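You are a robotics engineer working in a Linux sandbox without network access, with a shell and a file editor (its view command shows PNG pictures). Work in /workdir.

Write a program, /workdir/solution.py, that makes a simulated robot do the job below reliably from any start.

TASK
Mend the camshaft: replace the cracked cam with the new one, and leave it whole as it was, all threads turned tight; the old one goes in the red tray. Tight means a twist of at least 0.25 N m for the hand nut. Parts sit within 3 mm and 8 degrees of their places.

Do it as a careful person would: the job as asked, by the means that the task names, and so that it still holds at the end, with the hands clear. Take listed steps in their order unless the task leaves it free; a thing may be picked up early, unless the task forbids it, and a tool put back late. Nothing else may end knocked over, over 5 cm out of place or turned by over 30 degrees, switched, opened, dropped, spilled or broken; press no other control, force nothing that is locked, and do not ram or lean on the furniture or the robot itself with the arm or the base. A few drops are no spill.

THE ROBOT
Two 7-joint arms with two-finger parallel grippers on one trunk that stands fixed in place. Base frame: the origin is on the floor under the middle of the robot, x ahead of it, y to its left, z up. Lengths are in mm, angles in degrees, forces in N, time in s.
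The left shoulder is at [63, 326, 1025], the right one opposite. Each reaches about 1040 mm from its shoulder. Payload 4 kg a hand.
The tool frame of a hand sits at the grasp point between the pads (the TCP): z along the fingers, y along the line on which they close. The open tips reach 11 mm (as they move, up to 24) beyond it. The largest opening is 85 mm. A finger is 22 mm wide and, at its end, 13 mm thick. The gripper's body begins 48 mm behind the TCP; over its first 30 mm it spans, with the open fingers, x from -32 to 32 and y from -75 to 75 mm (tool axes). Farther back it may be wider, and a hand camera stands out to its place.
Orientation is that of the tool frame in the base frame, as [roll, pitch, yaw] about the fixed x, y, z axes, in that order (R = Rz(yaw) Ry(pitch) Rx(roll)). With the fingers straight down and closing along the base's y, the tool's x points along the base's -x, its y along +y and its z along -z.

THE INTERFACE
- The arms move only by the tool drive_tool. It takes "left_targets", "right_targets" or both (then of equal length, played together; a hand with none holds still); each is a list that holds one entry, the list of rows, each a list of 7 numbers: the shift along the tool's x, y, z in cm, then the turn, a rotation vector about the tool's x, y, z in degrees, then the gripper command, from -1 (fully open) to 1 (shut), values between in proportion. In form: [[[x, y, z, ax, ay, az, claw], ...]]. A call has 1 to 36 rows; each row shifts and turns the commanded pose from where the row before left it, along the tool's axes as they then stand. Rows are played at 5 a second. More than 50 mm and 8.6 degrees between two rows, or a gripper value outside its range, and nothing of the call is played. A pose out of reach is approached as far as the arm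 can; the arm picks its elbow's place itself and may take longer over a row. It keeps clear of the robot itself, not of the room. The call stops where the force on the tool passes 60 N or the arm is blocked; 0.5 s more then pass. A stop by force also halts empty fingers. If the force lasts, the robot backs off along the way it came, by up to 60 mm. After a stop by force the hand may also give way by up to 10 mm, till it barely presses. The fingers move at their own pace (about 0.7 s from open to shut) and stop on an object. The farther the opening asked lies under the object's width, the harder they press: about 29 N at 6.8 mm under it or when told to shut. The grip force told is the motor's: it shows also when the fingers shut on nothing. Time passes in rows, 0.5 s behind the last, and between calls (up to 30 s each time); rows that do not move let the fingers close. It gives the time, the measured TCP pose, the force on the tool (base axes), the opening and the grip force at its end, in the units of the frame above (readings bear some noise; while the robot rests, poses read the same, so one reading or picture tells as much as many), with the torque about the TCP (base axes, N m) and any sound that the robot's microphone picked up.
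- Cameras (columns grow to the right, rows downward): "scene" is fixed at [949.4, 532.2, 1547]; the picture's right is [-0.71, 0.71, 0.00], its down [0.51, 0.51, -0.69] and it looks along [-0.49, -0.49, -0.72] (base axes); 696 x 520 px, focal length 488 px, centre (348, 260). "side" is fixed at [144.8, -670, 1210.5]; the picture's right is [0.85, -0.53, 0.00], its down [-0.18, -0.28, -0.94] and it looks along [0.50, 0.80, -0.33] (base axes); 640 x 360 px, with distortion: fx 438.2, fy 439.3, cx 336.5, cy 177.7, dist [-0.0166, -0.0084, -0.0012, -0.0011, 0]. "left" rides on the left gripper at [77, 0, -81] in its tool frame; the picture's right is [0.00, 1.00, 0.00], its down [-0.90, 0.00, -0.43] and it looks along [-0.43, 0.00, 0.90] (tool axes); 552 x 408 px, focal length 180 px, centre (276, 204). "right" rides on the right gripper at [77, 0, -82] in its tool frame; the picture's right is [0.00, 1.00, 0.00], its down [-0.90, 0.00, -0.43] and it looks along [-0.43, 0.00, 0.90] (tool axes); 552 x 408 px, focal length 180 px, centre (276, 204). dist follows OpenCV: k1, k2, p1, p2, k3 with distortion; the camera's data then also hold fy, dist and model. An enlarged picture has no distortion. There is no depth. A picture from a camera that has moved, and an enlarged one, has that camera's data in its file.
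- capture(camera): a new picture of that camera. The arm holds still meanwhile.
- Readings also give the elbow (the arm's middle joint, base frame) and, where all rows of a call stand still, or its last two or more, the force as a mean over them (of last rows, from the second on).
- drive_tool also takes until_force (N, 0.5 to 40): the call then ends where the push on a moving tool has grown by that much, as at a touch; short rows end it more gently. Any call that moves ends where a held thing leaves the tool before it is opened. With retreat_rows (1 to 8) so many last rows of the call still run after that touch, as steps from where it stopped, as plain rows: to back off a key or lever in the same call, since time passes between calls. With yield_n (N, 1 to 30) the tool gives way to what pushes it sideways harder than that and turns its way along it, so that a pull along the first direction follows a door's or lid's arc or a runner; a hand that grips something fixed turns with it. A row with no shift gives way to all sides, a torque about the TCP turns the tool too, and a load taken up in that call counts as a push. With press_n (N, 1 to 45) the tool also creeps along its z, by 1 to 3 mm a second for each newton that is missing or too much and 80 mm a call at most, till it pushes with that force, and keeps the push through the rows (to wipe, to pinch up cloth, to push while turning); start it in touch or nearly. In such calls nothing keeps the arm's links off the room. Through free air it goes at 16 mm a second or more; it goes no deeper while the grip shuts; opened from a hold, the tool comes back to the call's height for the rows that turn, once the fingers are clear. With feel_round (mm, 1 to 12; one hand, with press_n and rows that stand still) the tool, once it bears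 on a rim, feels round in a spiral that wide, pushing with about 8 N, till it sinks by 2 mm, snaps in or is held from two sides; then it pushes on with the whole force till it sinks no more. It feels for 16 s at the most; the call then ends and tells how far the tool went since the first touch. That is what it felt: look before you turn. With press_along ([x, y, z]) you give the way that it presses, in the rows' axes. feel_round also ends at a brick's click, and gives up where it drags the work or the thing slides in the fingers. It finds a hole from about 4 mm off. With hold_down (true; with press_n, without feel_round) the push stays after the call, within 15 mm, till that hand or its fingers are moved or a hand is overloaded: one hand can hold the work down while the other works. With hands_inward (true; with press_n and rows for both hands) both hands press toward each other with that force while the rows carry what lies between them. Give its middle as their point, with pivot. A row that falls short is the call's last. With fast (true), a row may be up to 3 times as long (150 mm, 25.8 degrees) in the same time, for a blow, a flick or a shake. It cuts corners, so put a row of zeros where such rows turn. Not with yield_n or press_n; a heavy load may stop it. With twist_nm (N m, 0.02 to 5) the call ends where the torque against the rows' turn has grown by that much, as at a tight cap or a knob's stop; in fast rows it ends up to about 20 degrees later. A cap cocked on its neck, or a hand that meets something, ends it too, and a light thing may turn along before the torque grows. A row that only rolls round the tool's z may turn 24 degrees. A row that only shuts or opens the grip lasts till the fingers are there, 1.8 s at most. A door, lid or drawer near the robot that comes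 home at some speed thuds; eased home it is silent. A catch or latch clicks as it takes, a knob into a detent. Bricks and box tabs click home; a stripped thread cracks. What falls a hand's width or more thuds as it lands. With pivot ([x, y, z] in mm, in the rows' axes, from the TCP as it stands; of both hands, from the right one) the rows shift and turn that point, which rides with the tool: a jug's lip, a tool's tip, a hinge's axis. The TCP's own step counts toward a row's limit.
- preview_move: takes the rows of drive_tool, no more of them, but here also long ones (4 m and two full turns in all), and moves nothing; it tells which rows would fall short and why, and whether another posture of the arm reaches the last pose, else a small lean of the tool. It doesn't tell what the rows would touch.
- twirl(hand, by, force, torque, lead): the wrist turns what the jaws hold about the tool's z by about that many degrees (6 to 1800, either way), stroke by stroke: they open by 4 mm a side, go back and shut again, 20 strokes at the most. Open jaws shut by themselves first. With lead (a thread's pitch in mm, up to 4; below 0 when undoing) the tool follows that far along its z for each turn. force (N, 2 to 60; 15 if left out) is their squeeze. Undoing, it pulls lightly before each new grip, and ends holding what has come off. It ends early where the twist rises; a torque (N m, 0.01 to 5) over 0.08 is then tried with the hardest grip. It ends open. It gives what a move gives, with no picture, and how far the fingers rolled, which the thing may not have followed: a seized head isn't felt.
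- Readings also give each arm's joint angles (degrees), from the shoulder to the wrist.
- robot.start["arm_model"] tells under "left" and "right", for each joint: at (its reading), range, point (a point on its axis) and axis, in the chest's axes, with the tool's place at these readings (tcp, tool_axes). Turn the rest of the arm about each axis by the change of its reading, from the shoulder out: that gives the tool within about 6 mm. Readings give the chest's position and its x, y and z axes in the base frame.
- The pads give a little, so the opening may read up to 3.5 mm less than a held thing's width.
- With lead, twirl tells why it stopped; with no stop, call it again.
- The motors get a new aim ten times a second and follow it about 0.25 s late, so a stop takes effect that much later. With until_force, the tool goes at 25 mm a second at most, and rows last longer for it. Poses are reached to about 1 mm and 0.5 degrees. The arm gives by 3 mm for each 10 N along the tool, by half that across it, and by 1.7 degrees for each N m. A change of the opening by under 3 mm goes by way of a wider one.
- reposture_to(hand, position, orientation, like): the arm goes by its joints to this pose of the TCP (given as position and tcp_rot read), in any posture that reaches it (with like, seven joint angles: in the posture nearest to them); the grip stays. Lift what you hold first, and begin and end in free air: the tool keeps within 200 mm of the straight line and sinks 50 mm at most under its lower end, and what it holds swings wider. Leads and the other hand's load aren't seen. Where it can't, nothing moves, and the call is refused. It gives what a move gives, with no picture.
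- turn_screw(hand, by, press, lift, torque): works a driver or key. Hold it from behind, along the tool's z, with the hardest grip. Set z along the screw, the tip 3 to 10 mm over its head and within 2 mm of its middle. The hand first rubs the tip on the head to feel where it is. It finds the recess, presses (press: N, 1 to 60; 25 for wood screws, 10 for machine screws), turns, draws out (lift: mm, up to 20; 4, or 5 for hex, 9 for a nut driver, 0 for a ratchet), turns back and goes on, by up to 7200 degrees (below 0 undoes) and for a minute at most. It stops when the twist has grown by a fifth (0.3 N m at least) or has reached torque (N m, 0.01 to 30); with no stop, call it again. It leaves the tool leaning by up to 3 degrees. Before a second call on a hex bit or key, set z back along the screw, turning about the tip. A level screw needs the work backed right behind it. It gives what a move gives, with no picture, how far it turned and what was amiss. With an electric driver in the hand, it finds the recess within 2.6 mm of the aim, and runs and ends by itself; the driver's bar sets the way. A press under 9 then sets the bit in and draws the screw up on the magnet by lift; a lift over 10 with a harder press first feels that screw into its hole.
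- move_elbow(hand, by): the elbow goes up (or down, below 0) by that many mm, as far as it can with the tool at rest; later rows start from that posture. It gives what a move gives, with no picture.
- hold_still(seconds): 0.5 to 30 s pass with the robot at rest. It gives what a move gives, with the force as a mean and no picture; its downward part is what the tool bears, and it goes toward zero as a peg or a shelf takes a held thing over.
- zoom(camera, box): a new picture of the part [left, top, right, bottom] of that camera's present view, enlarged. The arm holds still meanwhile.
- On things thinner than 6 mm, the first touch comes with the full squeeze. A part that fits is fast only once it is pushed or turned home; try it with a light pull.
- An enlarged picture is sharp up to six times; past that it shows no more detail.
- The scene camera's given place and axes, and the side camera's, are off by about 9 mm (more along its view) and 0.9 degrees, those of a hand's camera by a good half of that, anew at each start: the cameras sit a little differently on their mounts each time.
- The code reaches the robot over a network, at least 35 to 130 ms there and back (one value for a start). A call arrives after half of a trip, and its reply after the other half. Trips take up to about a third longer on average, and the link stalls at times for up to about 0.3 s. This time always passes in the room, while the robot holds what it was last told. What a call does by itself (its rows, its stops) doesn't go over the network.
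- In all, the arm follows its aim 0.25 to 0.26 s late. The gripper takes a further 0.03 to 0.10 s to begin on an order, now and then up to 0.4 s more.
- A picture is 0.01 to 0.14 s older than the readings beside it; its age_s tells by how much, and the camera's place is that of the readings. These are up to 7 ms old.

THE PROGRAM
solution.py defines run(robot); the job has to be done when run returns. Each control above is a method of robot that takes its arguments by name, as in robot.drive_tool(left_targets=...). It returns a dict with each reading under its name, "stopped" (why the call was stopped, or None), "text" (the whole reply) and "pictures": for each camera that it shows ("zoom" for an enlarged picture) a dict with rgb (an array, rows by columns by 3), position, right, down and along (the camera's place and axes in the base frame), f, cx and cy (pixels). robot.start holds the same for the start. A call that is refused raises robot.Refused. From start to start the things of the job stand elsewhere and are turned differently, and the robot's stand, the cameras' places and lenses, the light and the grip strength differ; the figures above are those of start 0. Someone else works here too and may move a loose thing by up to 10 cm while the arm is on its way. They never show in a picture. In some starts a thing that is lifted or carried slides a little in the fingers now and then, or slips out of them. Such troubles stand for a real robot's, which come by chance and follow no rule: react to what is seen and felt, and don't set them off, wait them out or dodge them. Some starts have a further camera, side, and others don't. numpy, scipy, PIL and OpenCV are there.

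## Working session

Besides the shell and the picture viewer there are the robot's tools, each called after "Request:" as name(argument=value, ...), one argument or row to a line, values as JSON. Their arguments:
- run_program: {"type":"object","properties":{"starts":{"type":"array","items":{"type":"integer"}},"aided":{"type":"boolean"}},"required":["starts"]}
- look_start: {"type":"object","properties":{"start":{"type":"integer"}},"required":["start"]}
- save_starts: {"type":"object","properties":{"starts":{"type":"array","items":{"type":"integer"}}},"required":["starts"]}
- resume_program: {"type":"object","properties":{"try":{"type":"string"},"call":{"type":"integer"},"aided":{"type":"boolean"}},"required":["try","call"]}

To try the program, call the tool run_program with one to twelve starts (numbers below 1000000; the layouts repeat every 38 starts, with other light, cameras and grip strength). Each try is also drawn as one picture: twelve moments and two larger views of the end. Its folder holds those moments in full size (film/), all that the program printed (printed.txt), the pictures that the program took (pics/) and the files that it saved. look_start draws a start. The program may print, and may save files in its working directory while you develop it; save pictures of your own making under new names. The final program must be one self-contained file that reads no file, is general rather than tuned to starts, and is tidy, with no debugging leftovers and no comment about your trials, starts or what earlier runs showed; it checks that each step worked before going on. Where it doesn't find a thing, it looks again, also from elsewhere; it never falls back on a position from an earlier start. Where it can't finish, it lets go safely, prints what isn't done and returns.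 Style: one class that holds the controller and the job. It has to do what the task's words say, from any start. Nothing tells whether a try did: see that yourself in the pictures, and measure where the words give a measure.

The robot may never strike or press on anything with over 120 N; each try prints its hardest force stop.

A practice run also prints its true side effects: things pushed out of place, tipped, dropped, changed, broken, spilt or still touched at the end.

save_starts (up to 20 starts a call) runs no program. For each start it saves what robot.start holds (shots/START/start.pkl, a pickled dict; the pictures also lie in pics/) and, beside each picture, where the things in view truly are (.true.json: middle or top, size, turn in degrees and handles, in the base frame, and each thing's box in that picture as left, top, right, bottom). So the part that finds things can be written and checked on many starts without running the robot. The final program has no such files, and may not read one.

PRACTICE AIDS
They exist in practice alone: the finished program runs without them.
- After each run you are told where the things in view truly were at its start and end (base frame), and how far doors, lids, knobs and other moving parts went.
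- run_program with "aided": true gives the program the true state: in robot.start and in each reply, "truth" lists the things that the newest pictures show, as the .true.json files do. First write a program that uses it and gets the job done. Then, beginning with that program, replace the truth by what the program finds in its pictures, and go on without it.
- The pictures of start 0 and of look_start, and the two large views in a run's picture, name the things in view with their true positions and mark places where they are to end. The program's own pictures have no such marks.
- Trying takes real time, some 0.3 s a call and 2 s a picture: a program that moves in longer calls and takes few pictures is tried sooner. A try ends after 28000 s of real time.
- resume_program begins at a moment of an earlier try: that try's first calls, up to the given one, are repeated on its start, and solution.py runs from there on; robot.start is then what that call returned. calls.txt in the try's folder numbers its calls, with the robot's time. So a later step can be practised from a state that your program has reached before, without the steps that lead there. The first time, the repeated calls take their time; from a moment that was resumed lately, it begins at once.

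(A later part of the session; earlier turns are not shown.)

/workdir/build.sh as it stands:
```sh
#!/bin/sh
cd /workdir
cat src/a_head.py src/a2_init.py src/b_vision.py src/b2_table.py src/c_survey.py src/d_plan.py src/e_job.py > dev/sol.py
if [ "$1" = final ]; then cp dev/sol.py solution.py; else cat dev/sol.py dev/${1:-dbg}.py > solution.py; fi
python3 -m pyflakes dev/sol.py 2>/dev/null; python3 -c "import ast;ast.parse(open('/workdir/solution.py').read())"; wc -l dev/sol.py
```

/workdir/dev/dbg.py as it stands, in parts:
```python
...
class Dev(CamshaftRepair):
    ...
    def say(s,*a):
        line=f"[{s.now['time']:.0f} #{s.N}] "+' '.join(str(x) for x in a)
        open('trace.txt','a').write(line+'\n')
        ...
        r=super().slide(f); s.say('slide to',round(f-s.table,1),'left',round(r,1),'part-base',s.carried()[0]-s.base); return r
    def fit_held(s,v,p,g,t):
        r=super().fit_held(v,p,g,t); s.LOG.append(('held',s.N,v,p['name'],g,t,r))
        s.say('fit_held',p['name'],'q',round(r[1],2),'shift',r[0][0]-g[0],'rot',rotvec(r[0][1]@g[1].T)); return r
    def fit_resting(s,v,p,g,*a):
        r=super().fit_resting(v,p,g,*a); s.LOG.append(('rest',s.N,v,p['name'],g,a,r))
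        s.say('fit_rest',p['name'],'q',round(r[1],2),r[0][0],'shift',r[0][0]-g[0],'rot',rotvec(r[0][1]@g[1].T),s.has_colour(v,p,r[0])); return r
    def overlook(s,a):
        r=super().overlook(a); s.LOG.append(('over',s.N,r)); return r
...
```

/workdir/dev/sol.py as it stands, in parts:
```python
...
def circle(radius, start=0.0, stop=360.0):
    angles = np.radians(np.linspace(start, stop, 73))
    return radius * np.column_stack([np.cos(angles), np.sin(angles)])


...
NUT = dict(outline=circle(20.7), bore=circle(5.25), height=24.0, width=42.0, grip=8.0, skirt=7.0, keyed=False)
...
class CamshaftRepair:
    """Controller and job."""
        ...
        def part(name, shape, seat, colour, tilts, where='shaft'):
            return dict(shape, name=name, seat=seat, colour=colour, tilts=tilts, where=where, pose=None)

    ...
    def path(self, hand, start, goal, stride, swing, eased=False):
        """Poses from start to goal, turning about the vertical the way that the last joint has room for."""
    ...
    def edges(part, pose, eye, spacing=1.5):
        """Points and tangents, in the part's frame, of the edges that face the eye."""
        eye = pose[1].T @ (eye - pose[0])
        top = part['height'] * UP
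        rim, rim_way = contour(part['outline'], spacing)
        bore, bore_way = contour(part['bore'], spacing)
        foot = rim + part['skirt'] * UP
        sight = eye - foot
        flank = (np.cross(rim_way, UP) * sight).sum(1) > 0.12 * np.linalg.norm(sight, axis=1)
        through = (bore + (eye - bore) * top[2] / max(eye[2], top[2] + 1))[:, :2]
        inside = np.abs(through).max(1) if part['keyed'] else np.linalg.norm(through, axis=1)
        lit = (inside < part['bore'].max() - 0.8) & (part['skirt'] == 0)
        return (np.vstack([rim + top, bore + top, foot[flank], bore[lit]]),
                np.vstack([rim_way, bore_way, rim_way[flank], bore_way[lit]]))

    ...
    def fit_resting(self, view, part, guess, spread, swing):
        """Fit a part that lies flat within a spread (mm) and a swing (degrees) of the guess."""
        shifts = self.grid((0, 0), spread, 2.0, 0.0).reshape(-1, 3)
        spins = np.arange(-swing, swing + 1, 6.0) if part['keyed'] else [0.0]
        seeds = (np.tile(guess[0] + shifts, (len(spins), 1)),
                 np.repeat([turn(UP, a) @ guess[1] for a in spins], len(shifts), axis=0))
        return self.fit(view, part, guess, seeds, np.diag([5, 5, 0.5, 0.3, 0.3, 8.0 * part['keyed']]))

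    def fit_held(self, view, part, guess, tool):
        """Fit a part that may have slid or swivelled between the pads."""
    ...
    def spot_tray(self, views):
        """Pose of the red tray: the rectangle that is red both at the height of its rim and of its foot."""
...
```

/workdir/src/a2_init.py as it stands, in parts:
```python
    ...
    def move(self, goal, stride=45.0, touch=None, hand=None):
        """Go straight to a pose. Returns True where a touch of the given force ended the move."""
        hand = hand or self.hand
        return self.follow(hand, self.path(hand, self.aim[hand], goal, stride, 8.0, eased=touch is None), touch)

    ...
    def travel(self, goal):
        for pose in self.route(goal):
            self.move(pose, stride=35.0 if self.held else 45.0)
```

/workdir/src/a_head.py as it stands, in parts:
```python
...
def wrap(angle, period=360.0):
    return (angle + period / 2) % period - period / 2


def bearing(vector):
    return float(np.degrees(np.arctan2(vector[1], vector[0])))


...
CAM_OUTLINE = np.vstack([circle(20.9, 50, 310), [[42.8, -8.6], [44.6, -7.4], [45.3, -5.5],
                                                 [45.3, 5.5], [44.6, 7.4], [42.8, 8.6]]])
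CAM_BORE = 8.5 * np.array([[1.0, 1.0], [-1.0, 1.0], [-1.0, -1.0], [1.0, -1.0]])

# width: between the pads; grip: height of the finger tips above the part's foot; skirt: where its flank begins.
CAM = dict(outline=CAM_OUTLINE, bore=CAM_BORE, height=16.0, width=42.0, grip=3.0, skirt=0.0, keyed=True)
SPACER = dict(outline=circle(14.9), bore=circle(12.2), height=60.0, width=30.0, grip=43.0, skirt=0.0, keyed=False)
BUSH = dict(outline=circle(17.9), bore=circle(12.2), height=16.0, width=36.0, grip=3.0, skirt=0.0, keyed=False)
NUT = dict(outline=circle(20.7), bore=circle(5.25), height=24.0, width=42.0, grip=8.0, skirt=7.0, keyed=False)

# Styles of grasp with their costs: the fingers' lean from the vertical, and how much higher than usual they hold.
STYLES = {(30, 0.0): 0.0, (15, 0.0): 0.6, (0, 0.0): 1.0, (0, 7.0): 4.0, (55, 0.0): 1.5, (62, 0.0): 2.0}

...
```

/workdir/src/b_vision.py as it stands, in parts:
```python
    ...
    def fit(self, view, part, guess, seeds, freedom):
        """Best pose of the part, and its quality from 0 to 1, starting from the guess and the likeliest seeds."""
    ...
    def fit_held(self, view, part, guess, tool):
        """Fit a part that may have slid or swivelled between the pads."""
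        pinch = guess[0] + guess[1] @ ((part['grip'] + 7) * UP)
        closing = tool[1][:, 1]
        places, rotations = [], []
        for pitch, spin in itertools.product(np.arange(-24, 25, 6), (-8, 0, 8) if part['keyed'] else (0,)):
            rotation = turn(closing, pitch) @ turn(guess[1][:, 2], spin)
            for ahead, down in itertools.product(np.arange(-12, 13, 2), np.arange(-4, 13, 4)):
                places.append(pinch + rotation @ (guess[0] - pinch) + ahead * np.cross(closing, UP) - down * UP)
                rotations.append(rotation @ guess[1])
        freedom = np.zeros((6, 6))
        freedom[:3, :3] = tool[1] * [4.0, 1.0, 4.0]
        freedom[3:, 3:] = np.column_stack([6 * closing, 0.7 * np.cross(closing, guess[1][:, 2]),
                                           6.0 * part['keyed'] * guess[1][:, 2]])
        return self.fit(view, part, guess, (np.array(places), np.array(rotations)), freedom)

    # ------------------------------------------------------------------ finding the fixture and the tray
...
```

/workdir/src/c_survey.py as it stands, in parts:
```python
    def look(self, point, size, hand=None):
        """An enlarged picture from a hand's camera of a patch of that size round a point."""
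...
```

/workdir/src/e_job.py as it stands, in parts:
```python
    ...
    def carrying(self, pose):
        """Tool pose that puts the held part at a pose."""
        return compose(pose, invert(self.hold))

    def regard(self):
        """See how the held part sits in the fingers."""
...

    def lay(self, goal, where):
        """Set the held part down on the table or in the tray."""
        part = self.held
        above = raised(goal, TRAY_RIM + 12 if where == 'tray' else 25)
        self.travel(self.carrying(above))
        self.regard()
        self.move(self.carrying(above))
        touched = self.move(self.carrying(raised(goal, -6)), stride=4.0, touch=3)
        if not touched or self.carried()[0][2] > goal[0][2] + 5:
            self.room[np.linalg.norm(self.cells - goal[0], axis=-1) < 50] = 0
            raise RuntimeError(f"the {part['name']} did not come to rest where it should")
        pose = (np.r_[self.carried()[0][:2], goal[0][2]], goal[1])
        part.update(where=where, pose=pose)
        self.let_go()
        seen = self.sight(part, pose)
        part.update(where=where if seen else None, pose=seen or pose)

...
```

View /workdir/dev/m.png

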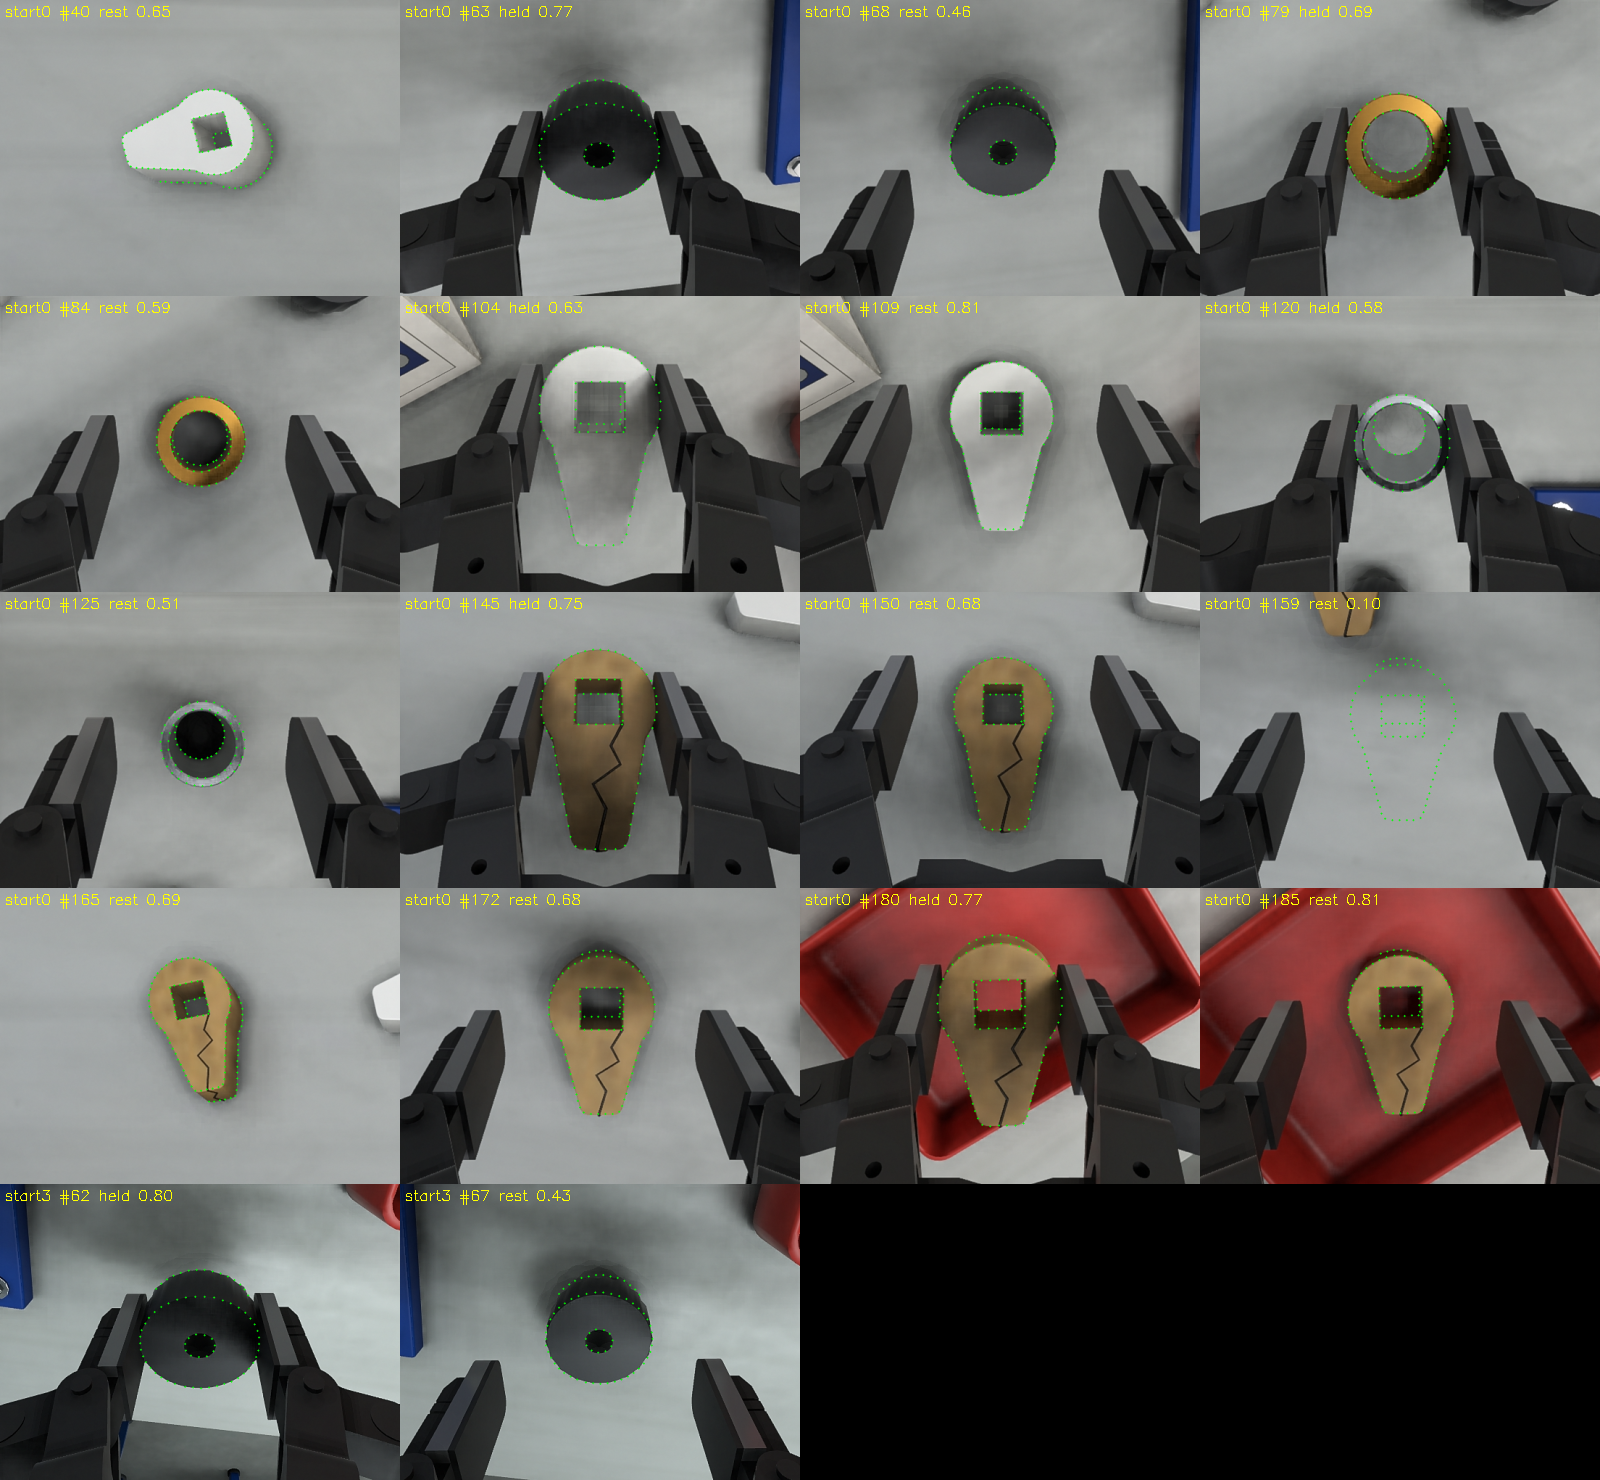

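```bash
cd /workdir && cat > dev/t10.py <<'E'
import pickle,sys,glob,itertools
sys.path.insert(0,'/workdir/dev')
from sol import *
x=CamshaftRepair.__new__(CamshaftRepair)
E=[e for r in glob.glob('runs/010*/log.pkl') for e in pickle.load(open(r,'rb'))['log'] if e[0] in('held','rest') and e[3]=='hand nut']
cv2.imwrite('dev/m.png',np.hstack([np.clip(cv2.resize(e[2]['rgb'][60:330,140:420,::-1],None,fx=1.7,fy=1.7,interpolation=cv2.INTER_CUBIC)*2.0,0,255).astype(np.uint8) for e in E]))
for r,sk,h in itertools.product((20.7,21.0,21.3),(0.1,4,7),(24,)):
    P=dict(NUT,outline=circle(r),skirt=sk,height=h); o=[]
    for e in E:
        p,q=x.fit_resting(e[2],P,e[-1][0],4,0) if e[0]=='rest' else x.fit_held(e[2],P,e[4],e[5])
        o.append((e[0],round(q,2),(p[0]-e[-1][0][0]).round(1).tolist()))
    print(r,sk,h,o)
E
python3 dev/t10.py
```

```text
20.7 0.1 24 [('held', 0.66, [0.7, 0.1, 0.5]), ('rest', 0.5, [0.1, 0.0, -0.1]), ('held', 0.64, [0.1, -0.0, 0.1]), ('rest', 0.47, [-0.1, 0.0, -0.1])]
20.7 4 24 [('held', 0.65, [0.1, 0.0, 0.0]), ('rest', 0.47, [0.2, 0.0, -0.1]), ('held', 0.64, [-0.1, 0.0, -0.1]), ('rest', 0.47, [0.1, 0.0, -0.1])]
20.7 7 24 [('held', 0.8, [0.0, 0.0, 0.0]), ('rest', 0.47, [0.0, -0.0, -0.2]), ('held', 0.77, [0.0, 0.0, 0.0]), ('rest', 0.46, [-0.2, 0.0, -0.2])]
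21.0 0.1 24 [('held', 0.61, [0.1, -0.0, -0.3]), ('rest', 0.41, [0.6, 0.1, -0.1]), ('held', 0.55, [0.0, -0.0, -0.4]), ('rest', 0.39, [0.4, -0.0, -0.1])]
21.0 4 24 [('held', 0.62, [-0.8, -0.2, -1.0]), ('rest', 0.42, [0.6, 0.1, -0.1]), ('held', 0.63, [-1.1, 0.1, -1.4]), ('rest', 0.41, [0.4, 0.0, -0.1])]
21.0 7 24 [('held', 0.78, [-0.8, -0.2, -1.0]), ('rest', 0.4, [0.6, 0.1, -0.1]), ('held', 0.75, [-1.0, 0.1, -1.4]), ('rest', 0.39, [0.3, -0.0, -0.1])]
21.3 0.1 24 [('held', 0.6, [-1.4, -0.3, -1.8]), ('rest', 0.33, [1.0, 0.4, -0.0]), ('held', 0.44, [-8.4, 0.5, -8.4]), ('rest', 0.32, [0.8, 0.1, -0.0])]
21.3 4 24 [('held', 0.61, [-2.0, -0.3, -2.2]), ('rest', 0.36, [1.0, -0.2, -0.0]), ('held', 0.54, [-5.2, 0.5, -5.4]), ('rest', 0.31, [0.9, 0.3, -0.0])]
21.3 7 24 [('held', 0.76, [-1.6, -0.3, -2.0]), ('rest', 0.31, [-1.7, -0.0, -0.1]), ('held', 0.73, [-1.6, 0.2, -2.3]), ('rest', 0.34, [1.0, 0.2, 0.0])]
```

View /workdir/dev/m.png

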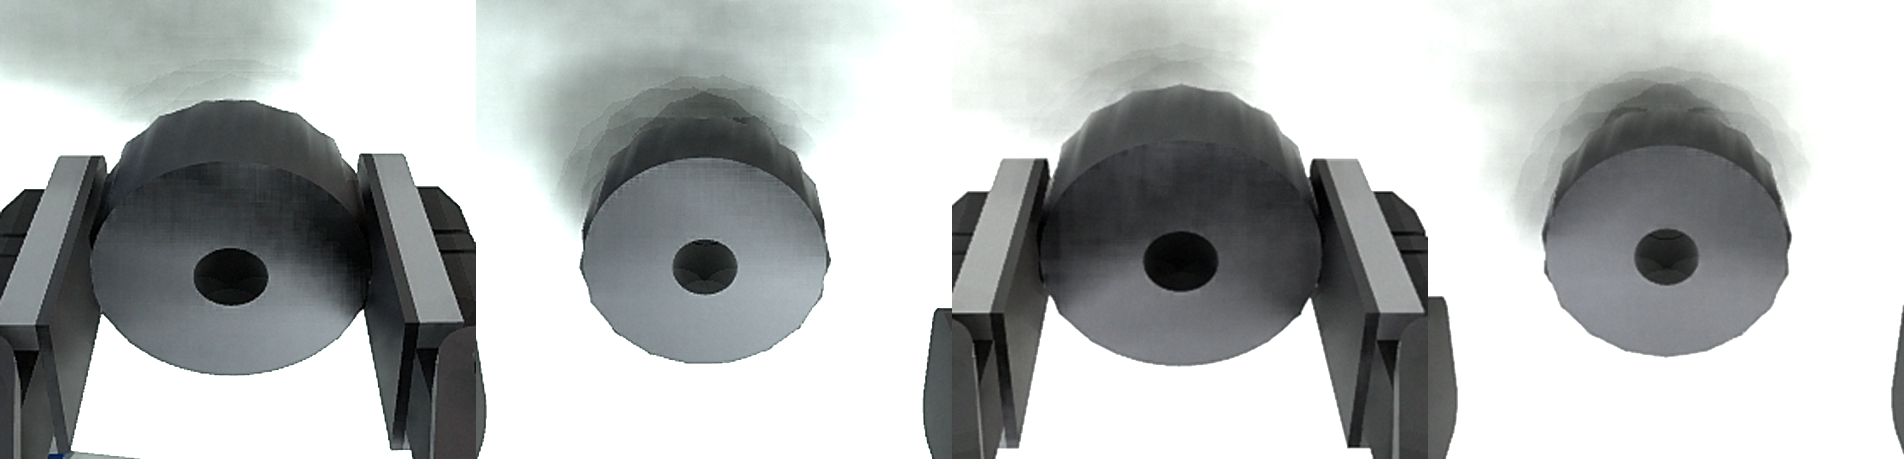

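```bash
cd /workdir && python3 - <<'E'
p='src/b_vision.py'; s=open(p).read()
s=s.replace("np.vstack([rim + top, bore + top, foot[flank], bore[lit]])","np.vstack([part['face'] * rim + top, bore + top, foot[flank], bore[lit]])")
open(p,'w').write(s)
p='src/a_head.py'; s=open(p).read()
a=s.index("# width: between"); b=s.index("\n# Styles")
s=s[:a]+'''# width: between the pads; grip: height of the finger tips above the part's foot;
# skirt: height at which its flank begins; face: size of its top face, as a share of the outline.
PLAIN = dict(height=16.0, grip=3.0, skirt=0.0, face=1.0, keyed=False)
CAM = dict(PLAIN, outline=CAM_OUTLINE, bore=CAM_BORE, width=42.0, keyed=True)
SPACER = dict(PLAIN, outline=circle(14.9), bore=circle(12.2), width=30.0, height=60.0, grip=43.0)
BUSH = dict(PLAIN, outline=circle(17.9), bore=circle(12.2), width=36.0)
NUT = dict(PLAIN, outline=circle(20.7), bore=circle(5.25), width=42.0, height=24.0, grip=8.0, skirt=7.0, face=0.97)
'''+s[b:]
open(p,'w').write(s)
E
./build.sh; cat > dev/t10.py <<'E'
import pickle,sys,glob,itertools
sys.path.insert(0,'/workdir/dev')
from sol import *
x=CamshaftRepair.__new__(CamshaftRepair)
E=[e for r in sorted(glob.glob('runs/010*/log.pkl')) for e in pickle.load(open(r,'rb'))['log'] if e[0] in('held','rest') and e[3]=='hand nut']
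R=[]
for rt,r,sk,b in itertools.product((19.6,19.9,20.2),(20.4,20.8),(6,8,10),(5.25,5.5)):
    P=dict(NUT,outline=circle(r),skirt=sk,face=rt/r,bore=circle(b)); o=[]
    for e in E:
        if e[0]=='rest': p,q=x.fit_resting(e[2],P,e[4],4,0); o.append((round(q,2),(p[0]-e[-1][0][0]).round(1).tolist()))
        else: p,q=x.fit_held(e[2],P,e[4],e[5]); o.append((round(q,2),(p[0]-e[5][0]).round(1).tolist()))
    R.append((sum(a[0] for a in o),rt,r,sk,b,o))
for r in sorted(R)[::-1][:8]: print(r)
E
python3 dev/t10.py
```

```text
1146 dev/sol.py
(3.06, 20.2, 20.4, 8, 5.25, [(0.81, [-0.2, 1.2, -29.5]), (0.69, [-0.5, 0.1, 0.1]), (0.83, [-1.0, -0.7, -29.9]), (0.73, [-0.3, -0.0, 0.1])])
(3.0300000000000002, 20.2, 20.4, 8, 5.5, [(0.81, [-0.2, 1.2, -29.6]), (0.67, [-0.5, 0.1, 0.0]), (0.83, [-1.1, -0.7, -29.9]), (0.72, [-0.3, -0.0, 0.1])])
(3.0, 19.9, 20.8, 10, 5.25, [(0.82, [0.8, 1.1, -28.3]), (0.64, [-0.3, 0.1, 0.4]), (0.83, [0.1, -0.6, -28.7]), (0.71, [-0.0, 0.0, 0.5])])
(2.99, 20.2, 20.8, 10, 5.25, [(0.78, [0.5, 1.1, -29.0]), (0.68, [-0.5, 0.1, 0.1]), (0.78, [-0.2, -0.6, -29.3]), (0.75, [-0.2, -0.0, 0.1])])
(2.96, 20.2, 20.8, 8, 5.25, [(0.78, [-0.8, 1.3, -30.0]), (0.67, [-0.5, 0.1, 0.1]), (0.81, [-1.6, -0.8, -30.3]), (0.7, [-0.3, -0.0, 0.1])])
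(2.95, 20.2, 20.8, 10, 5.5, [(0.78, [0.4, 1.2, -29.1]), (0.66, [-0.5, 0.1, 0.1]), (0.77, [-0.2, -0.6, -29.3]), (0.74, [-0.3, 0.0, 0.1])])
(2.95, 20.2, 20.8, 8, 5.5, [(0.78, [-0.8, 1.3, -30.1]), (0.66, [-0.5, 0.1, 0.0]), (0.81, [-1.7, -0.8, -30.4]), (0.7, [-0.3, -0.0, 0.0])])
(2.92, 19.9, 20.4, 8, 5.25, [(0.79, [0.3, 1.2, -28.7]), (0.64, [-0.3, 0.0, 0.4]), (0.8, [-0.7, -0.6, -29.3]), (0.69, [-0.0, 0.0, 0.5])])
```

```bash
cd /workdir && python3 - <<'E'
p='src/a_head.py'; s=open(p).read()
s=s.replace("outline=circle(20.7), bore=circle(5.25), width=42.0, height=24.0, grip=8.0, skirt=7.0, face=0.97","outline=circle(20.5), bore=circle(5.25), width=42.0, height=24.0, grip=8.0, skirt=8.5, face=0.98")
open(p,'w').write(s)
p='src/b_vision.py'; s=open(p).read()
s=s.replace('''        return self.fit(view, part, guess, (np.array(places), np.array(rotations)), freedom)
''','''        slid = self.fit(view, part, guess, (np.array(places), np.array(rotations)), freedom)
        firm = self.fit_resting(view, part, guess, 2, 6)
        return firm if firm[1] > slid[1] - 0.05 else slid
''')
open(p,'w').write(s)
p='src/e_job.py'; s=open(p).read()
s=s.replace('''        self.travel(self.carrying(above))
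        self.regard()
        self.move(self.carrying(above))
        touched''','''        self.travel(self.carrying(above))
        if where == 'tray':
            self.check_tray()
        self.regard()
        self.move(self.carrying(above))
        touched''')
s=s.replace('''    def lay(self''','''    def check_tray(self):
        """Make sure that the tray is still under the hand."""
        before, self.tray = self.tray, self.spot_tray([self.look(self.tray[0], 600)])
        if (self.tray is None or np.linalg.norm(self.tray[0] - before[0]) > 12
                or abs(wrap(bearing(self.tray[1][:, 0]) - bearing(before[1][:, 0]), 180)) > 12):
            raise RuntimeError('the tray is no longer where it was')

    def lay(self''')
open(p,'w').write(s)
p='dev/dbg.py'; s=open(p).read()
s=s.replace('''    def fit_held(s,v,p,g,t):
        r=super().fit_held(v,p,g,t);''','''    def spot_tray(s,v):
        r=super().spot_tray(v); s.LOG.append(('tray',s.N,v,r)); s.say('tray',r and (r[0],round(bearing(r[1][:,0])))); return r
    def fit_held(s,v,p,g,t):
        s.quiet=True; r=super().fit_held(v,p,g,t); s.quiet=False;''')
s=s.replace('''        r=super().fit_resting(v,p,g,*a); s.LOG''','''        r=super().fit_resting(v,p,g,*a)
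        if getattr(s,'quiet',0): s.say('    firm q',round(r[1],2)); return r
        s.LOG''')
open(p,'w').write(s)
E
./build.sh
```

```text
1157 dev/sol.py
```

Request:
run_program(
  starts=[38,3,48,52,42,44],
)

```text
start 38: the program ran to its end; ended at 959 s after 282 calls; force stops 0; side effects: none; picture: runs/011_start38/film.png
truly, at the start (base frame, mm): cam middle [663.0, 342.0, 748.0], turned -168.0 degrees; spacer tube middle [585.0, 50.0, 816.0], turned -90.0 degrees; cam middle [573.0, 50.0, 854.0], turned -90.0 degrees; bearing bush middle [585.0, 50.0, 870.0], turned -90.0 degrees; hand nut middle [585.0, 50.0, 890.0], turned -90.0 degrees; cracked cam middle [573.0, 50.0, 778.0], turned -90.0 degrees; worn tray top [600.0, -203.0, 744.0], turned -96.0 degrees
truly, at the end (base frame, mm): cam middle [573.0, 50.0, 778.0], turned -90.0 degrees; spacer tube middle [585.0, 49.0, 816.0], turned -91.0 degrees; cam middle [573.0, 50.0, 854.0], turned -90.0 degrees; bearing bush middle [585.0, 50.0, 870.0], turned -89.0 degrees; hand nut middle [585.0, 50.0, 890.0], turned 74.0 degrees; cracked cam middle [591.0, -199.0, 752.0], turned -130.0 degrees; worn tray top [600.0, -203.0, 744.0], turned -96.0 degrees
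Done.

start 3: the program ran to its end; ended at 913 s after 334 calls; force stops 0; side effects: none; picture: runs/011_start3/film.png
truly, at the start (base frame, mm): cam middle [730.0, 59.0, 748.0], turned 79.0 degrees; spacer tube middle [635.0, -100.0, 816.0], turned -90.0 degrees; cam middle [623.0, -100.0, 854.0], turned -90.0 degrees; bearing bush middle [635.0, -100.0, 870.0], turned -90.0 degrees; hand nut middle [635.0, -100.0, 890.0], turned -90.0 degrees; cracked cam middle [623.0, -100.0, 778.0], turned -90.0 degrees; worn tray top [712.0, -363.0, 744.0], turned -84.0 degrees
truly, at the end (base frame, mm): cam middle [623.0, -100.0, 778.0], turned -90.0 degrees; spacer tube middle [635.0, -99.0, 816.0], turned -81.0 degrees; cam middle [623.0, -100.0, 854.0], turned -90.0 degrees; bearing bush middle [633.0, -44.0, 758.0], turned -75.0 degrees; hand nut middle [598.0, -243.0, 752.0], turned 82.0 degrees; cracked cam middle [703.0, -365.0, 752.0], turned -90.0 degrees; worn tray top [712.0, -363.0, 744.0], turned -84.0 degrees
Setback: the new cam slipped out of the fingers
Setback: the spacer tube slipped out of the fingers
Setback: the upper cam slipped out of the fingers
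Setback: the bearing bush slipped out of the fingers
Setback: neither hand can take the bearing bush to the shaft
Setback: neither hand can take the bearing bush to the shaft
Setback: neither hand can take the bearing bush to the shaft
Setback: neither hand can take the bearing bush to the shaft
Setback: neither hand can take the bearing bush to the shaft
Setback: neither hand can take the bearing bush to the shaft
Setback: neither hand can take the bearing bush to the shaft
Not done.

start 48: the program ran to its end; ended at 964 s after 288 calls; force stops 0; side effects: none; picture: runs/011_start48/film.png
truly, at the start (base frame, mm): cam middle [390.0, -89.0, 748.0], turned -20.0 degrees; spacer tube middle [485.0, -100.0, 816.0], turned -90.0 degrees; cam middle [473.0, -100.0, 854.0], turned -90.0 degrees; bearing bush middle [485.0, -100.0, 870.0], turned -90.0 degrees; hand nut middle [485.0, -100.0, 890.0], turned -90.0 degrees; cracked cam middle [473.0, -100.0, 778.0], turned -90.0 degrees; worn tray top [449.0, -271.0, 744.0], turned -95.0 degrees; red tray middle [449.0, -271.0, 757.0], turned -95.0 degrees; camshaft leaflet middle [838.0, 51.0, 873.0], turned -72.0 degrees
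truly, at the end (base frame, mm): cam middle [473.0, -100.0, 778.0], turned -90.0 degrees; spacer tube middle [486.0, -100.0, 816.0], turned -92.0 degrees; cam middle [473.0, -99.0, 854.0], turned -90.0 degrees; bearing bush middle [485.0, -101.0, 870.0], turned -94.0 degrees; hand nut middle [485.0, -100.0, 890.0], turned 102.0 degrees; cracked cam middle [442.0, -281.0, 752.0], turned -50.0 degrees; worn tray top [449.0, -271.0, 744.0], turned -95.0 degrees; red tray middle [449.0, -271.0, 757.0], turned -95.0 degrees
Done.

start 52: the program ran to its end; ended at 1027 s after 309 calls; force stops 0; side effects: none; picture: runs/011_start52/film.png
truly, at the start (base frame, mm): cam middle [361.0, 546.0, 748.0], turned 10.0 degrees; spacer tube middle [449.0, 449.0, 816.0], turned -45.0 degrees; cam middle [440.0, 440.0, 854.0], turned -45.0 degrees; bearing bush middle [449.0, 449.0, 870.0], turned -45.0 degrees; hand nut middle [449.0, 449.0, 890.0], turned -45.0 degrees; cracked cam middle [440.0, 440.0, 778.0], turned -45.0 degrees; worn tray top [697.0, 208.0, 744.0], turned -62.0 degrees; camshaft leaflet middle [578.0, 680.0, 873.0], turned -61.0 degrees
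truly, at the end (base frame, mm): cam middle [441.0, 440.0, 778.0], turned -45.0 degrees; spacer tube middle [449.0, 450.0, 816.0], turned -40.0 degrees; cam middle [440.0, 440.0, 854.0], turned -45.0 degrees; bearing bush middle [449.0, 448.0, 870.0], turned 165.0 degrees; hand nut middle [449.0, 449.0, 890.0], turned 153.0 degrees; cracked cam middle [686.0, 211.0, 752.0], turned -105.0 degrees; worn tray top [697.0, 208.0, 744.0], turned -62.0 degrees
Setback: the new cam slipped out of the fingers
Done.

start 42: the program ran to its end; ended at 1019 s after 309 calls; force stops 0; side effects: none; picture: runs/011_start42/film.png
truly, at the start (base frame, mm): cam middle [441.0, 341.0, 748.0], turned -10.0 degrees; spacer tube middle [485.0, 50.0, 816.0], turned -90.0 degrees; cam middle [473.0, 50.0, 854.0], turned -90.0 degrees; bearing bush middle [485.0, 50.0, 870.0], turned -90.0 degrees; hand nut middle [485.0, 50.0, 890.0], turned -90.0 degrees; cracked cam middle [473.0, 50.0, 778.0], turned -90.0 degrees; worn tray top [492.0, -234.0, 744.0], turned -74.0 degrees; red tray middle [492.0, -234.0, 757.0], turned -74.0 degrees
truly, at the end (base frame, mm): cam middle [472.0, 50.0, 778.0], turned -90.0 degrees; spacer tube middle [485.0, 51.0, 816.0], turned -101.0 degrees; cam middle [473.0, 50.0, 854.0], turned -90.0 degrees; bearing bush middle [485.0, 51.0, 870.0], turned -90.0 degrees; hand nut middle [485.0, 50.0, 890.0], turned 74.0 degrees; cracked cam middle [482.0, -227.0, 752.0], turned -120.0 degrees; worn tray top [492.0, -234.0, 744.0], turned -74.0 degrees; red tray middle [492.0, -234.0, 757.0], turned -74.0 degrees
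Setback: the spacer tube does not go down to its seat
Done.

start 44: the program ran to its end; ended at 1342 s after 431 calls; force stops 0; side effects: none; picture: runs/011_start44/film.png
truly, at the start (base frame, mm): cam middle [789.0, 253.0, 748.0], turned 113.0 degrees; spacer tube middle [685.0, -100.0, 816.0], turned -90.0 degrees; cam middle [673.0, -100.0, 854.0], turned -90.0 degrees; bearing bush middle [685.0, -100.0, 870.0], turned -90.0 degrees; hand nut middle [685.0, -100.0, 890.0], turned -90.0 degrees; cracked cam middle [673.0, -100.0, 778.0], turned -90.0 degrees; worn tray top [747.0, -357.0, 744.0], turned -121.0 degrees
truly, at the end (base frame, mm): cam middle [673.0, -100.0, 778.0], turned -90.0 degrees; spacer tube middle [685.0, -100.0, 816.0], turned -83.0 degrees; cam middle [673.0, -100.0, 854.0], turned -90.0 degrees; bearing bush middle [685.0, -100.0, 870.0], turned -90.0 degrees; hand nut middle [685.0, -100.0, 890.0], turned 66.0 degrees; cracked cam middle [733.0, -355.0, 752.0], turned -90.0 degrees; worn tray top [747.0, -357.0, 744.0], turned -121.0 degrees
Setback: the new cam does not go down to its seat
Setback: the spacer tube does not go down to its seat
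Setback: the spacer tube does not go down to its seat
Setback: the bearing bush does not go down to its seat
Done.
```

```bash
cd /workdir; awk '/== transfer new cam/{f=1} f' runs/011_start38/trace.txt | grep -v "engage\|reposture" | cut -c1-230; echo; grep -h "twirl 720" runs/011_start{48,52,42,44}/trace.txt | cut -c1-100; grep -h "tray " runs/011_*/trace.txt | grep -v "==\|lay" | cut -c1-100
```

```text
[548 #163] == transfer new cam table -> shaft [665.6 330.4 739.6] 102
[548 #164] pick new cam (30, 0.0) 292
[561 #169] fit_rest new cam q 0.83 [665.5 331.2 739.6] shift [-0.1  0.8 -0. ] rot [ 0.  -0.  -0.1] True
[570 #173] picked True 41.9 [-34.6, 60.0, -37.8, 79.3, 3.1, 42.5, 79.7]
[570 #173] lay table [584.2 374.9 739.6] -170
[574 #175]     firm q 0.68
[574 #175] fit_held new cam q 0.68 shift [-0.2  1.9  0. ] rot [ 0.   0.  -0.1]
[579 #177]   stop stopped in row 9 (left hand): TOUCH [582.4 371.8 766.6] [0.3, 0.7, 0.9] [0.02, -0.04, -0.02] 41.9 []
[584 #180] fit_rest new cam q 0.82 [584.6 374.  739.5] shift [ 0.4 -0.8 -0.1] rot [0.  0.  0.4] True
[584 #180] == transfer new cam table -> shaft [584.6 374.  739.5] -170
[584 #181] pick new cam (55, 0.0) 350
[589 #184] fit_rest new cam q 0.8 [585.4 373.8 739.7] shift [ 0.8 -0.2  0.1] rot [-0.   0.  -0.1] True
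[598 #188] picked True 41.6 [-33.8, 56.5, -19.9, 136.8, 17.5, -58.8, 23.6]
[605 #191]     firm q 0.71
[605 #191] fit_held new cam q 0.71 shift [ 0.   0.8 -0.1] rot [ 0.  -0.  -0.3]
[614 #193]   stop stopped in row 30 (left hand): TOUCH [573.3  53.9 793.2] [-0.3, 0.6, 0.5] [0.04, 0.03, 0.03] 41.6 []
[614 #193] slide to 26.0 left 3.8 part-base [-0.3 -0.1 29.8]
[622 #195] == transfer spacer tube table -> shaft [680.4 183.  739.6] -160
[633 #201] pick spacer tube (30, 0.0) 360
[637 #204] fit_rest spacer tube q 0.6 [680.4 183.  739.5] shift [-0.1  0.  -0.1] rot [ 0. -0.  0.] True
[646 #208] picked True 29.3 [22.5, 41.6, 7.8, 98.0, 17.2, 12.4, -33.9]
[651 #211]     firm q 0.57
[651 #211] fit_held spacer tube q 0.57 shift [ 0.7  2.  -0.1] rot [-0. -0.  0.]
[660 #213]   stop stopped in row 28 (left hand): TOUCH [580.5  51.3 853.9] [-0.2, 0.8, -1.0] [-0.03, 0.0, 0.0] 29.3 []
[660 #213] slide to 42.0 left 3.7 part-base [-0.1  0.1 45.7]
[666 #215] == transfer upper cam table -> shaft [716.  -69.7 739.6] 150
[666 #216] pick upper cam (30, 0.0) 330
[670 #219] fit_rest upper cam q 0.82 [716.  -69.5 739.6] shift [0.  0.2 0. ] rot [0. 0. 0.] True
[679 #223] picked True 41.7 [27.7, 58.5, -8.1, 68.4, 18.1, 24.0, -14.8]
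[684 #226]     firm q 0.66
[684 #226] fit_held upper cam q 0.66 shift [0.4 1.5 0.1] rot [-0.   0.   1.2]
[690 #228]   stop stopped in row 16 (left hand): TOUCH [580.3  49.9 873.1] [0.3, 1.0, 0.4] [-0.01, 0.02, 0.01] 41.7 []
[690 #228] slide to 102.0 left 4.1 part-base [  0.   -0.2 106.1]
[696 #230] == transfer bearing bush table -> shaft [548.8 279.  739.6] 180
[696 #231] pick bearing bush (30, 0.0) 330
[703 #235] fit_rest bearing bush q 0.62 [548.8 279.1 739.5] shift [-0.   0.1 -0. ] rot [ 0. -0. -0.] True
[711 #239] picked True 35.8 [-20.6, 39.9, -21.5, 124.0, 29.6, -7.4, 6.8]
[717 #242]     firm q 0.68
[717 #242] fit_held bearing bush q 0.68 shift [ 0.7  1.4 -0.2] rot [-0. -0. -0.]
[723 #244]   stop stopped in row 13 (left hand): TOUCH [580.3  52.3 888.6] [0.0, -0.2, 0.2] [0.02, -0.02, 0.0] 35.8 []
[723 #244] slide to 118.0 left 3.9 part-base [ -0.2   0.4 121.9]
[728 #246] == transfer hand nut table -> shaft [584.2 195.9 739.6] -160
[728 #247] pick hand nut (0, 0.0) 350
[735 #251] fit_rest hand nut q 0.67 [583.5 196.9 739.6] shift [-0.7  1.   0. ] rot [-0. -0.  0.] True
[744 #255] picked True 41.9 [1.6, 49.3, -22.5, 84.5, 22.3, 50.6, -21.2]
[749 #258]     firm q 0.8
[749 #258] fit_held hand nut q 0.8 shift [-0.5  0.7 -0. ] rot [-0. -0.  0.]
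[754 #261]   stop stopped in row 4 (left hand): TOUCH [584.6  50.2 915.7] [-0.9, 0.4, 0.8] [0.01, 0.05, -0.01] 41.9 []
[754 #261] slide to 144.0 left 2.8 part-base [  0.   -0.  146.8]
[809 #264] twirl 720 left 720.0 None [584.9  50.  914. ] [8.9, 52.7, -46.4, 62.3, 36.6, 78.6, 159.9] 62.2 [-0.01, 0.02, 0.01] []
[868 #268] twirl 720 left 720.0 None [585.1  50.1 908.8] [9.5, 52.3, -44.2, 62.9, 35.0, 77.2, 160.8] 61.7 [0.02, 0.0, -0.03] []
[927 #272] twirl 720 left 720.0 None [585.   50.1 907.4] [9.2, 52.1, -43.9, 63.4, 34.4, 76.4, 161.0] 62.1 [0.01, -0.01, -0.02] []
[948 #276] twirl 720 left 21.0 the twist at the wrist rose to the torque asked for [584.3  51.2 906.7] [23.8, 45.8, -8.9, 63.8, 7.0, 71.2, 22.3] 62.5 [0.0, 0.01, 0.05] []

[814 #270] twirl 720 right 720.0 None [485.3 -99.8 909.4] [55.9, 36.0, 44.4, 92.0, -27.1, 63.3, -154
[874 #274] twirl 720 right 720.0 None [485.  -99.6 906.2] [55.7, 36.4, 44.3, 92.0, -27.3, 63.3, -154
[933 #278] twirl 720 right 720.0 None [484.6 -99.8 905.1] [56.2, 36.3, 44.5, 92.5, -27.2, 62.5, -154
[954 #282] twirl 720 right 21.0 the twist at the wrist rose to the torque asked for [484.6 -99.7 906
[874 #291] twirl 720 left 720.0 None [449.7 448.8 913.8] [-54.2, 33.7, -56.5, 104.1, 33.1, 60.4, 149
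[934 #295] twirl 720 left 720.0 None [448.9 449.  912.7] [-54.8, 34.6, -57.7, 104.0, 33.8, 61.0, 149
[995 #299] twirl 720 left 720.0 None [449.1 449.  908.1] [-54.8, 34.0, -56.4, 105.1, 33.3, 58.7, 149
[1017 #303] twirl 720 left 21.0 the twist at the wrist rose to the torque asked for [448.5 449.1 908
[868 #291] twirl 720 left 720.0 None [484.5  50.2 913.6] [6.5, 42.6, -48.6, 84.5, 33.9, 67.8, 149.6]
[927 #295] twirl 720 left 720.0 None [484.8  50.2 910.5] [5.2, 43.8, -51.0, 84.8, 35.6, 68.0, 149.0]
[986 #299] twirl 720 left 720.0 None [485.3  49.9 907.8] [4.6, 44.3, -51.7, 84.9, 36.2, 67.8, 148.6]
[1008 #303] twirl 720 left 17.0 the twist at the wrist rose to the torque asked for [485.6  49.2 906
[1186 #416] twirl 720 right 720.0 None [684.9 -99.8 912.2] [18.7, 57.9, -4.2, 37.2, 3.1, 85.5, -1.4]
[1250 #419] twirl 720 right 720.0 None [684.7 -99.6 909. ] [19.8, 57.2, -2.9, 39.1, 3.5, 83.7, -2.0]
[1315 #422] twirl 720 right 720.0 None [685.4 -99.9 905.2] [18.9, 57.5, -3.6, 39.2, 2.8, 83.4, -1.2]
[1331 #425] twirl 720 right 20.0 the twist at the wrist rose to the torque asked for [685.  -99.8 90
[68 #37] tray (array([ 715.3, -363.8,  739. ]), 96)
[516 #153] tray (array([ 711.3, -363.8,  739. ]), 96)
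[69 #38] tray (array([ 600.2, -205.1,  739.6]), 84)
[536 #157] tray (array([ 600.2, -201.1,  739.6]), 84)
[84 #44] tray (array([ 494.1, -234.1,  740.1]), 105)
[518 #155] tray (array([ 494.1, -234.1,  740.1]), 105)
[69 #38] tray (array([ 745.3, -355.8,  738.3]), 57)
[539 #150] tray (array([ 745.3, -355.8,  738.3]), 57)
[72 #40] tray (array([ 449. , -271.9,  739.1]), 84)
[530 #156] tray (array([ 449. , -271.9,  739.1]), 84)
[71 #40] tray (array([695.9, 210. , 741.1]), 117)
[534 #156] tray (array([695.9, 210. , 741.1]), 117)
```

```bash
cd /workdir && awk '/== transfer new cam/{f=1} f' runs/011_start3/trace.txt | grep -v "engage\|reposture\|firm" | cut -c1-210 | head -75
```

```text
[527 #159] == transfer new cam table -> shaft [717.1  63.  739. ] -10
[535 #164] pick new cam (15, 0.0) -10
[541 #167] fit_rest new cam q 0.75 [717.6  60.7 739.1] shift [ 0.5 -2.3  0.2] rot [ 0.   0.  -0.3] True
[549 #171] picked True 41.5 [23.6, 58.5, -0.2, 60.9, 4.8, 46.1, -15.8]
[549 #171] lay table [611.3 236.2 739. ] -120
[558 #175] fit_held new cam q 0.77 shift [-0.4 -0.3  0.2] rot [ 0.  -0.   0.9]
[563 #177]   stop stopped in row 8 (left hand): TOUCH [610.2 235.8 764.5] [-1.7, -0.5, -0.4] [0.02, 0.01, 0.0] 41.5 []
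[567 #180] fit_rest new cam q 0.77 [610.1 234.5 739.1] shift [-1.2 -1.6  0.1] rot [ 0.  -0.   0.1] True
[567 #180] == transfer new cam table -> shaft [610.1 234.5 739.1] -119
[586 #186] pick new cam (55, 0.0) 31
[590 #189] fit_rest new cam q 0.73 [610.2 234.8 739.3] shift [0.  0.2 0.1] rot [-0. -0. -0.] True
[598 #193] picked True 42.0 [38.4, 53.8, 4.4, 116.0, -73.2, -48.3, 10.4]
[605 #195]   stop stopped in row 17 (left hand): the held thing left the tool; the commanded pose is now the measured one [625.7 -97.  932.7] [-0.8, 0.0, -0.2] [0.05, -0.01, 0.0] 30.5 ['heard: thud']
[605 #195] EXC RuntimeError('the new cam slipped out of the fingers')
[618 #205] fit_rest new cam q 0.72 [495.4  84.2 739. ] shift [ 0.9  0.1 -0.1] rot [ 0.  -0.   4.2] True
[618 #205] == transfer new cam table -> shaft [495.4  84.2 739. ] 20
[633 #209] pick new cam (15, 0.0) -160
[638 #212] fit_rest new cam q 0.78 [496.4  83.9 739.3] shift [ 1.1 -0.3  0.3] rot [ 0.  -0.1 -0.5] True
[646 #216] picked True 41.5 [21.6, 50.0, -2.0, 81.2, -10.0, 60.6, 142.8]
[646 #216] lay table [683.3 236.2 739. ] -170
[658 #220] fit_held new cam q 0.73 shift [-0.6 -1.4  0. ] rot [0.  0.  0.4]
[662 #222]   stop stopped in row 9 (left hand): TOUCH [682.  237.1 765.4] [0.1, 0.6, 0.4] [-0.01, -0.01, -0.02] 41.5 []
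[666 #225] fit_rest new cam q 0.72 [683.7 236.2 739.1] shift [0.4 0.1 0.1] rot [ 0.   0.1 -0.1] True
[666 #225] == transfer new cam table -> shaft [683.7 236.2 739.1] -170
[674 #230] pick new cam (55, 0.0) -10
[681 #233] fit_rest new cam q 0.69 [684.7 236.7 739.2] shift [1.  0.4 0.1] rot [ 0.  -0.   0.3] True
[689 #237] picked True 41.8 [-17.6, 61.2, -36.0, 120.7, -14.2, -53.7, 38.4]
[696 #240] fit_held new cam q 0.73 shift [-0.2 -1.9  0. ] rot [ 0.  -0.  -1.5]
[705 #242]   stop stopped in row 31 (left hand): TOUCH [625.2 -96.5 794. ] [-0.4, -0.1, 0.3] [0.03, 0.01, 0.01] 41.8 []
[705 #242] slide to 26.0 left 3.5 part-base [ 0.3  0.  29.5]
[713 #244] == transfer spacer tube table -> shaft [ 755.6 -207.7  738.9] 170
[721 #249] pick spacer tube (30, 0.0) 10
[728 #252] fit_rest spacer tube q 0.55 [ 755.9 -207.5  738.8] shift [ 0.3  0.2 -0.1] rot [ 0.  -0.1  0. ] True
[736 #256]   stop stopped in row 7 (right hand): the held thing left the tool; the commanded pose is now the measured one [ 750.7 -207.9  832.3] [-0.4, 0.0, -0.3] [0.0, 0.01, -0.03] 18.6 []
[736 #256] EXC RuntimeError('the spacer tube slipped out of the fingers')
[742 #262] fit_rest spacer tube q 0.67 [ 754.8 -201.6  739. ] shift [-1.3  0.6 -0. ] rot [-0.  -0.1  0. ] True
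[742 #262] == transfer spacer tube table -> shaft [ 754.8 -201.6  739. ] 0
[742 #263] pick spacer tube (30, 0.0) 10
[749 #266] fit_rest spacer tube q 0.51 [ 754.1 -203.5  738.9] shift [-0.8 -1.9 -0. ] rot [ 0.  -0.2  0. ] True
[757 #270] picked True 29.0 [8.6, 47.9, -3.1, 83.7, 7.2, 18.6, -6.2]
[762 #273] fit_held spacer tube q 0.55 shift [-0.1  0.3 -0. ] rot [ 0.1 -0.1  0. ]
[771 #275]   stop stopped in row 28 (right hand): TOUCH [ 631.2 -100.7  852.7] [-0.3, -0.2, 1.1] [0.01, 0.0, 0.02] 29.0 []
[771 #275] slide to 42.0 left 4.1 part-base [ 0.1 -0.1 46.1]
[777 #277] == transfer upper cam table -> shaft [646.1 140.1 739. ] -139
[777 #278] pick upper cam (30, 0.0) 41
[784 #282] fit_rest upper cam q 0.83 [646. 140. 739.] shift [-0.1 -0.1  0. ] rot [-0.  0. -0.] True
[792 #286] picked True 41.5 [34.0, 56.9, -8.0, 72.5, 12.9, 21.5, -6.2]
[795 #287]   stop stopped in row 9 (right hand): the held thing left the tool; the commanded pose is now the measured one [644.2 137.4 929.8] [-0.6, 0.9, 0.2] [0.0, 0.0, 0.0] 30.3 ['heard: thud']
[795 #287] EXC RuntimeError('the upper cam slipped out of the fingers')
[812 #298] fit_rest upper cam q 0.66 [637.9 131.2 739.6] shift [-0.5 -0.2  0. ] rot [ 0.  -0.  -2.1] True
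[812 #298] == transfer upper cam table -> shaft [637.9 131.2 739.6] -138
[821 #301] pick upper cam (30, 0.0) 42
[829 #304] fit_rest upper cam q 0.83 [638.  131.5 739.5] shift [ 0.1  0.3 -0.1] rot [-0.  -0.   0.3] True
[837 #308] picked True 41.6 [32.8, 55.7, -9.7, 76.0, 16.5, 19.3, -8.1]
[843 #311] fit_held upper cam q 0.64 shift [ 0.3  0.3 -0.1] rot [-0.  0.  0.]
[849 #313]   stop stopped in row 15 (right hand): TOUCH [ 631.2 -100.1  871.5] [-0.3, -0.2, 0.5] [0.0, 0.01, 0.02] 41.6 []
[849 #313] slide to 102.0 left 4.4 part-base [ -0.    0.3 106.4]
[854 #315] == transfer bearing bush table -> shaft [624.9  43.8 739. ] -180
[854 #316] pick bearing bush (30, 0.0) 20
[861 #320] fit_rest bearing bush q 0.7 [625.1  43.9 739.1] shift [0.2 0.1 0.1] rot [ 0. -0.  0.] True
[869 #324] picked True 35.3 [41.8, 49.3, 7.6, 90.5, 15.2, 12.1, -31.9]
[874 #326]   stop stopped in row 10 (right hand): the held thing left the tool; the commanded pose is now the measured one [ 630.5 -100.9  935.8] [-0.2, 0.3, 0.3] [-0.01, 0.02, 0.04] 23.7 ['heard: thud']
[874 #326] EXC RuntimeError('the bearing bush slipped out of the fingers')
[879 #332] fit_rest bearing bush q 0.51 [635.6 -42.1 739.1] shift [-0.3  0.3  0.1] rot [ 0. -0.  0.] True
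[879 #332] == transfer bearing bush table -> shaft [635.6 -42.1 739.1] 0
[879 #332] EXC RuntimeError('neither hand can take the bearing bush to the shaft')
[879 #332] == transfer bearing bush table -> shaft [635.6 -42.1 739.1] 0
[879 #332] EXC RuntimeError('neither hand can take the bearing bush to the shaft')
[879 #332] == transfer bearing bush table -> shaft [635.6 -42.1 739.1] 0
[879 #332] EXC RuntimeError('neither hand can take the bearing bush to the shaft')
[879 #332] == transfer bearing bush table -> shaft [635.6 -42.1 739.1] 0
[879 #332] EXC RuntimeError('neither hand can take the bearing bush to the shaft')
[879 #332] == transfer bearing bush table -> shaft [635.6 -42.1 739.1] 0
[879 #332] EXC RuntimeError('neither hand can take the bearing bush to the shaft')
[879 #332] == transfer bearing bush table -> shaft [635.6 -42.1 739.1] 0
```

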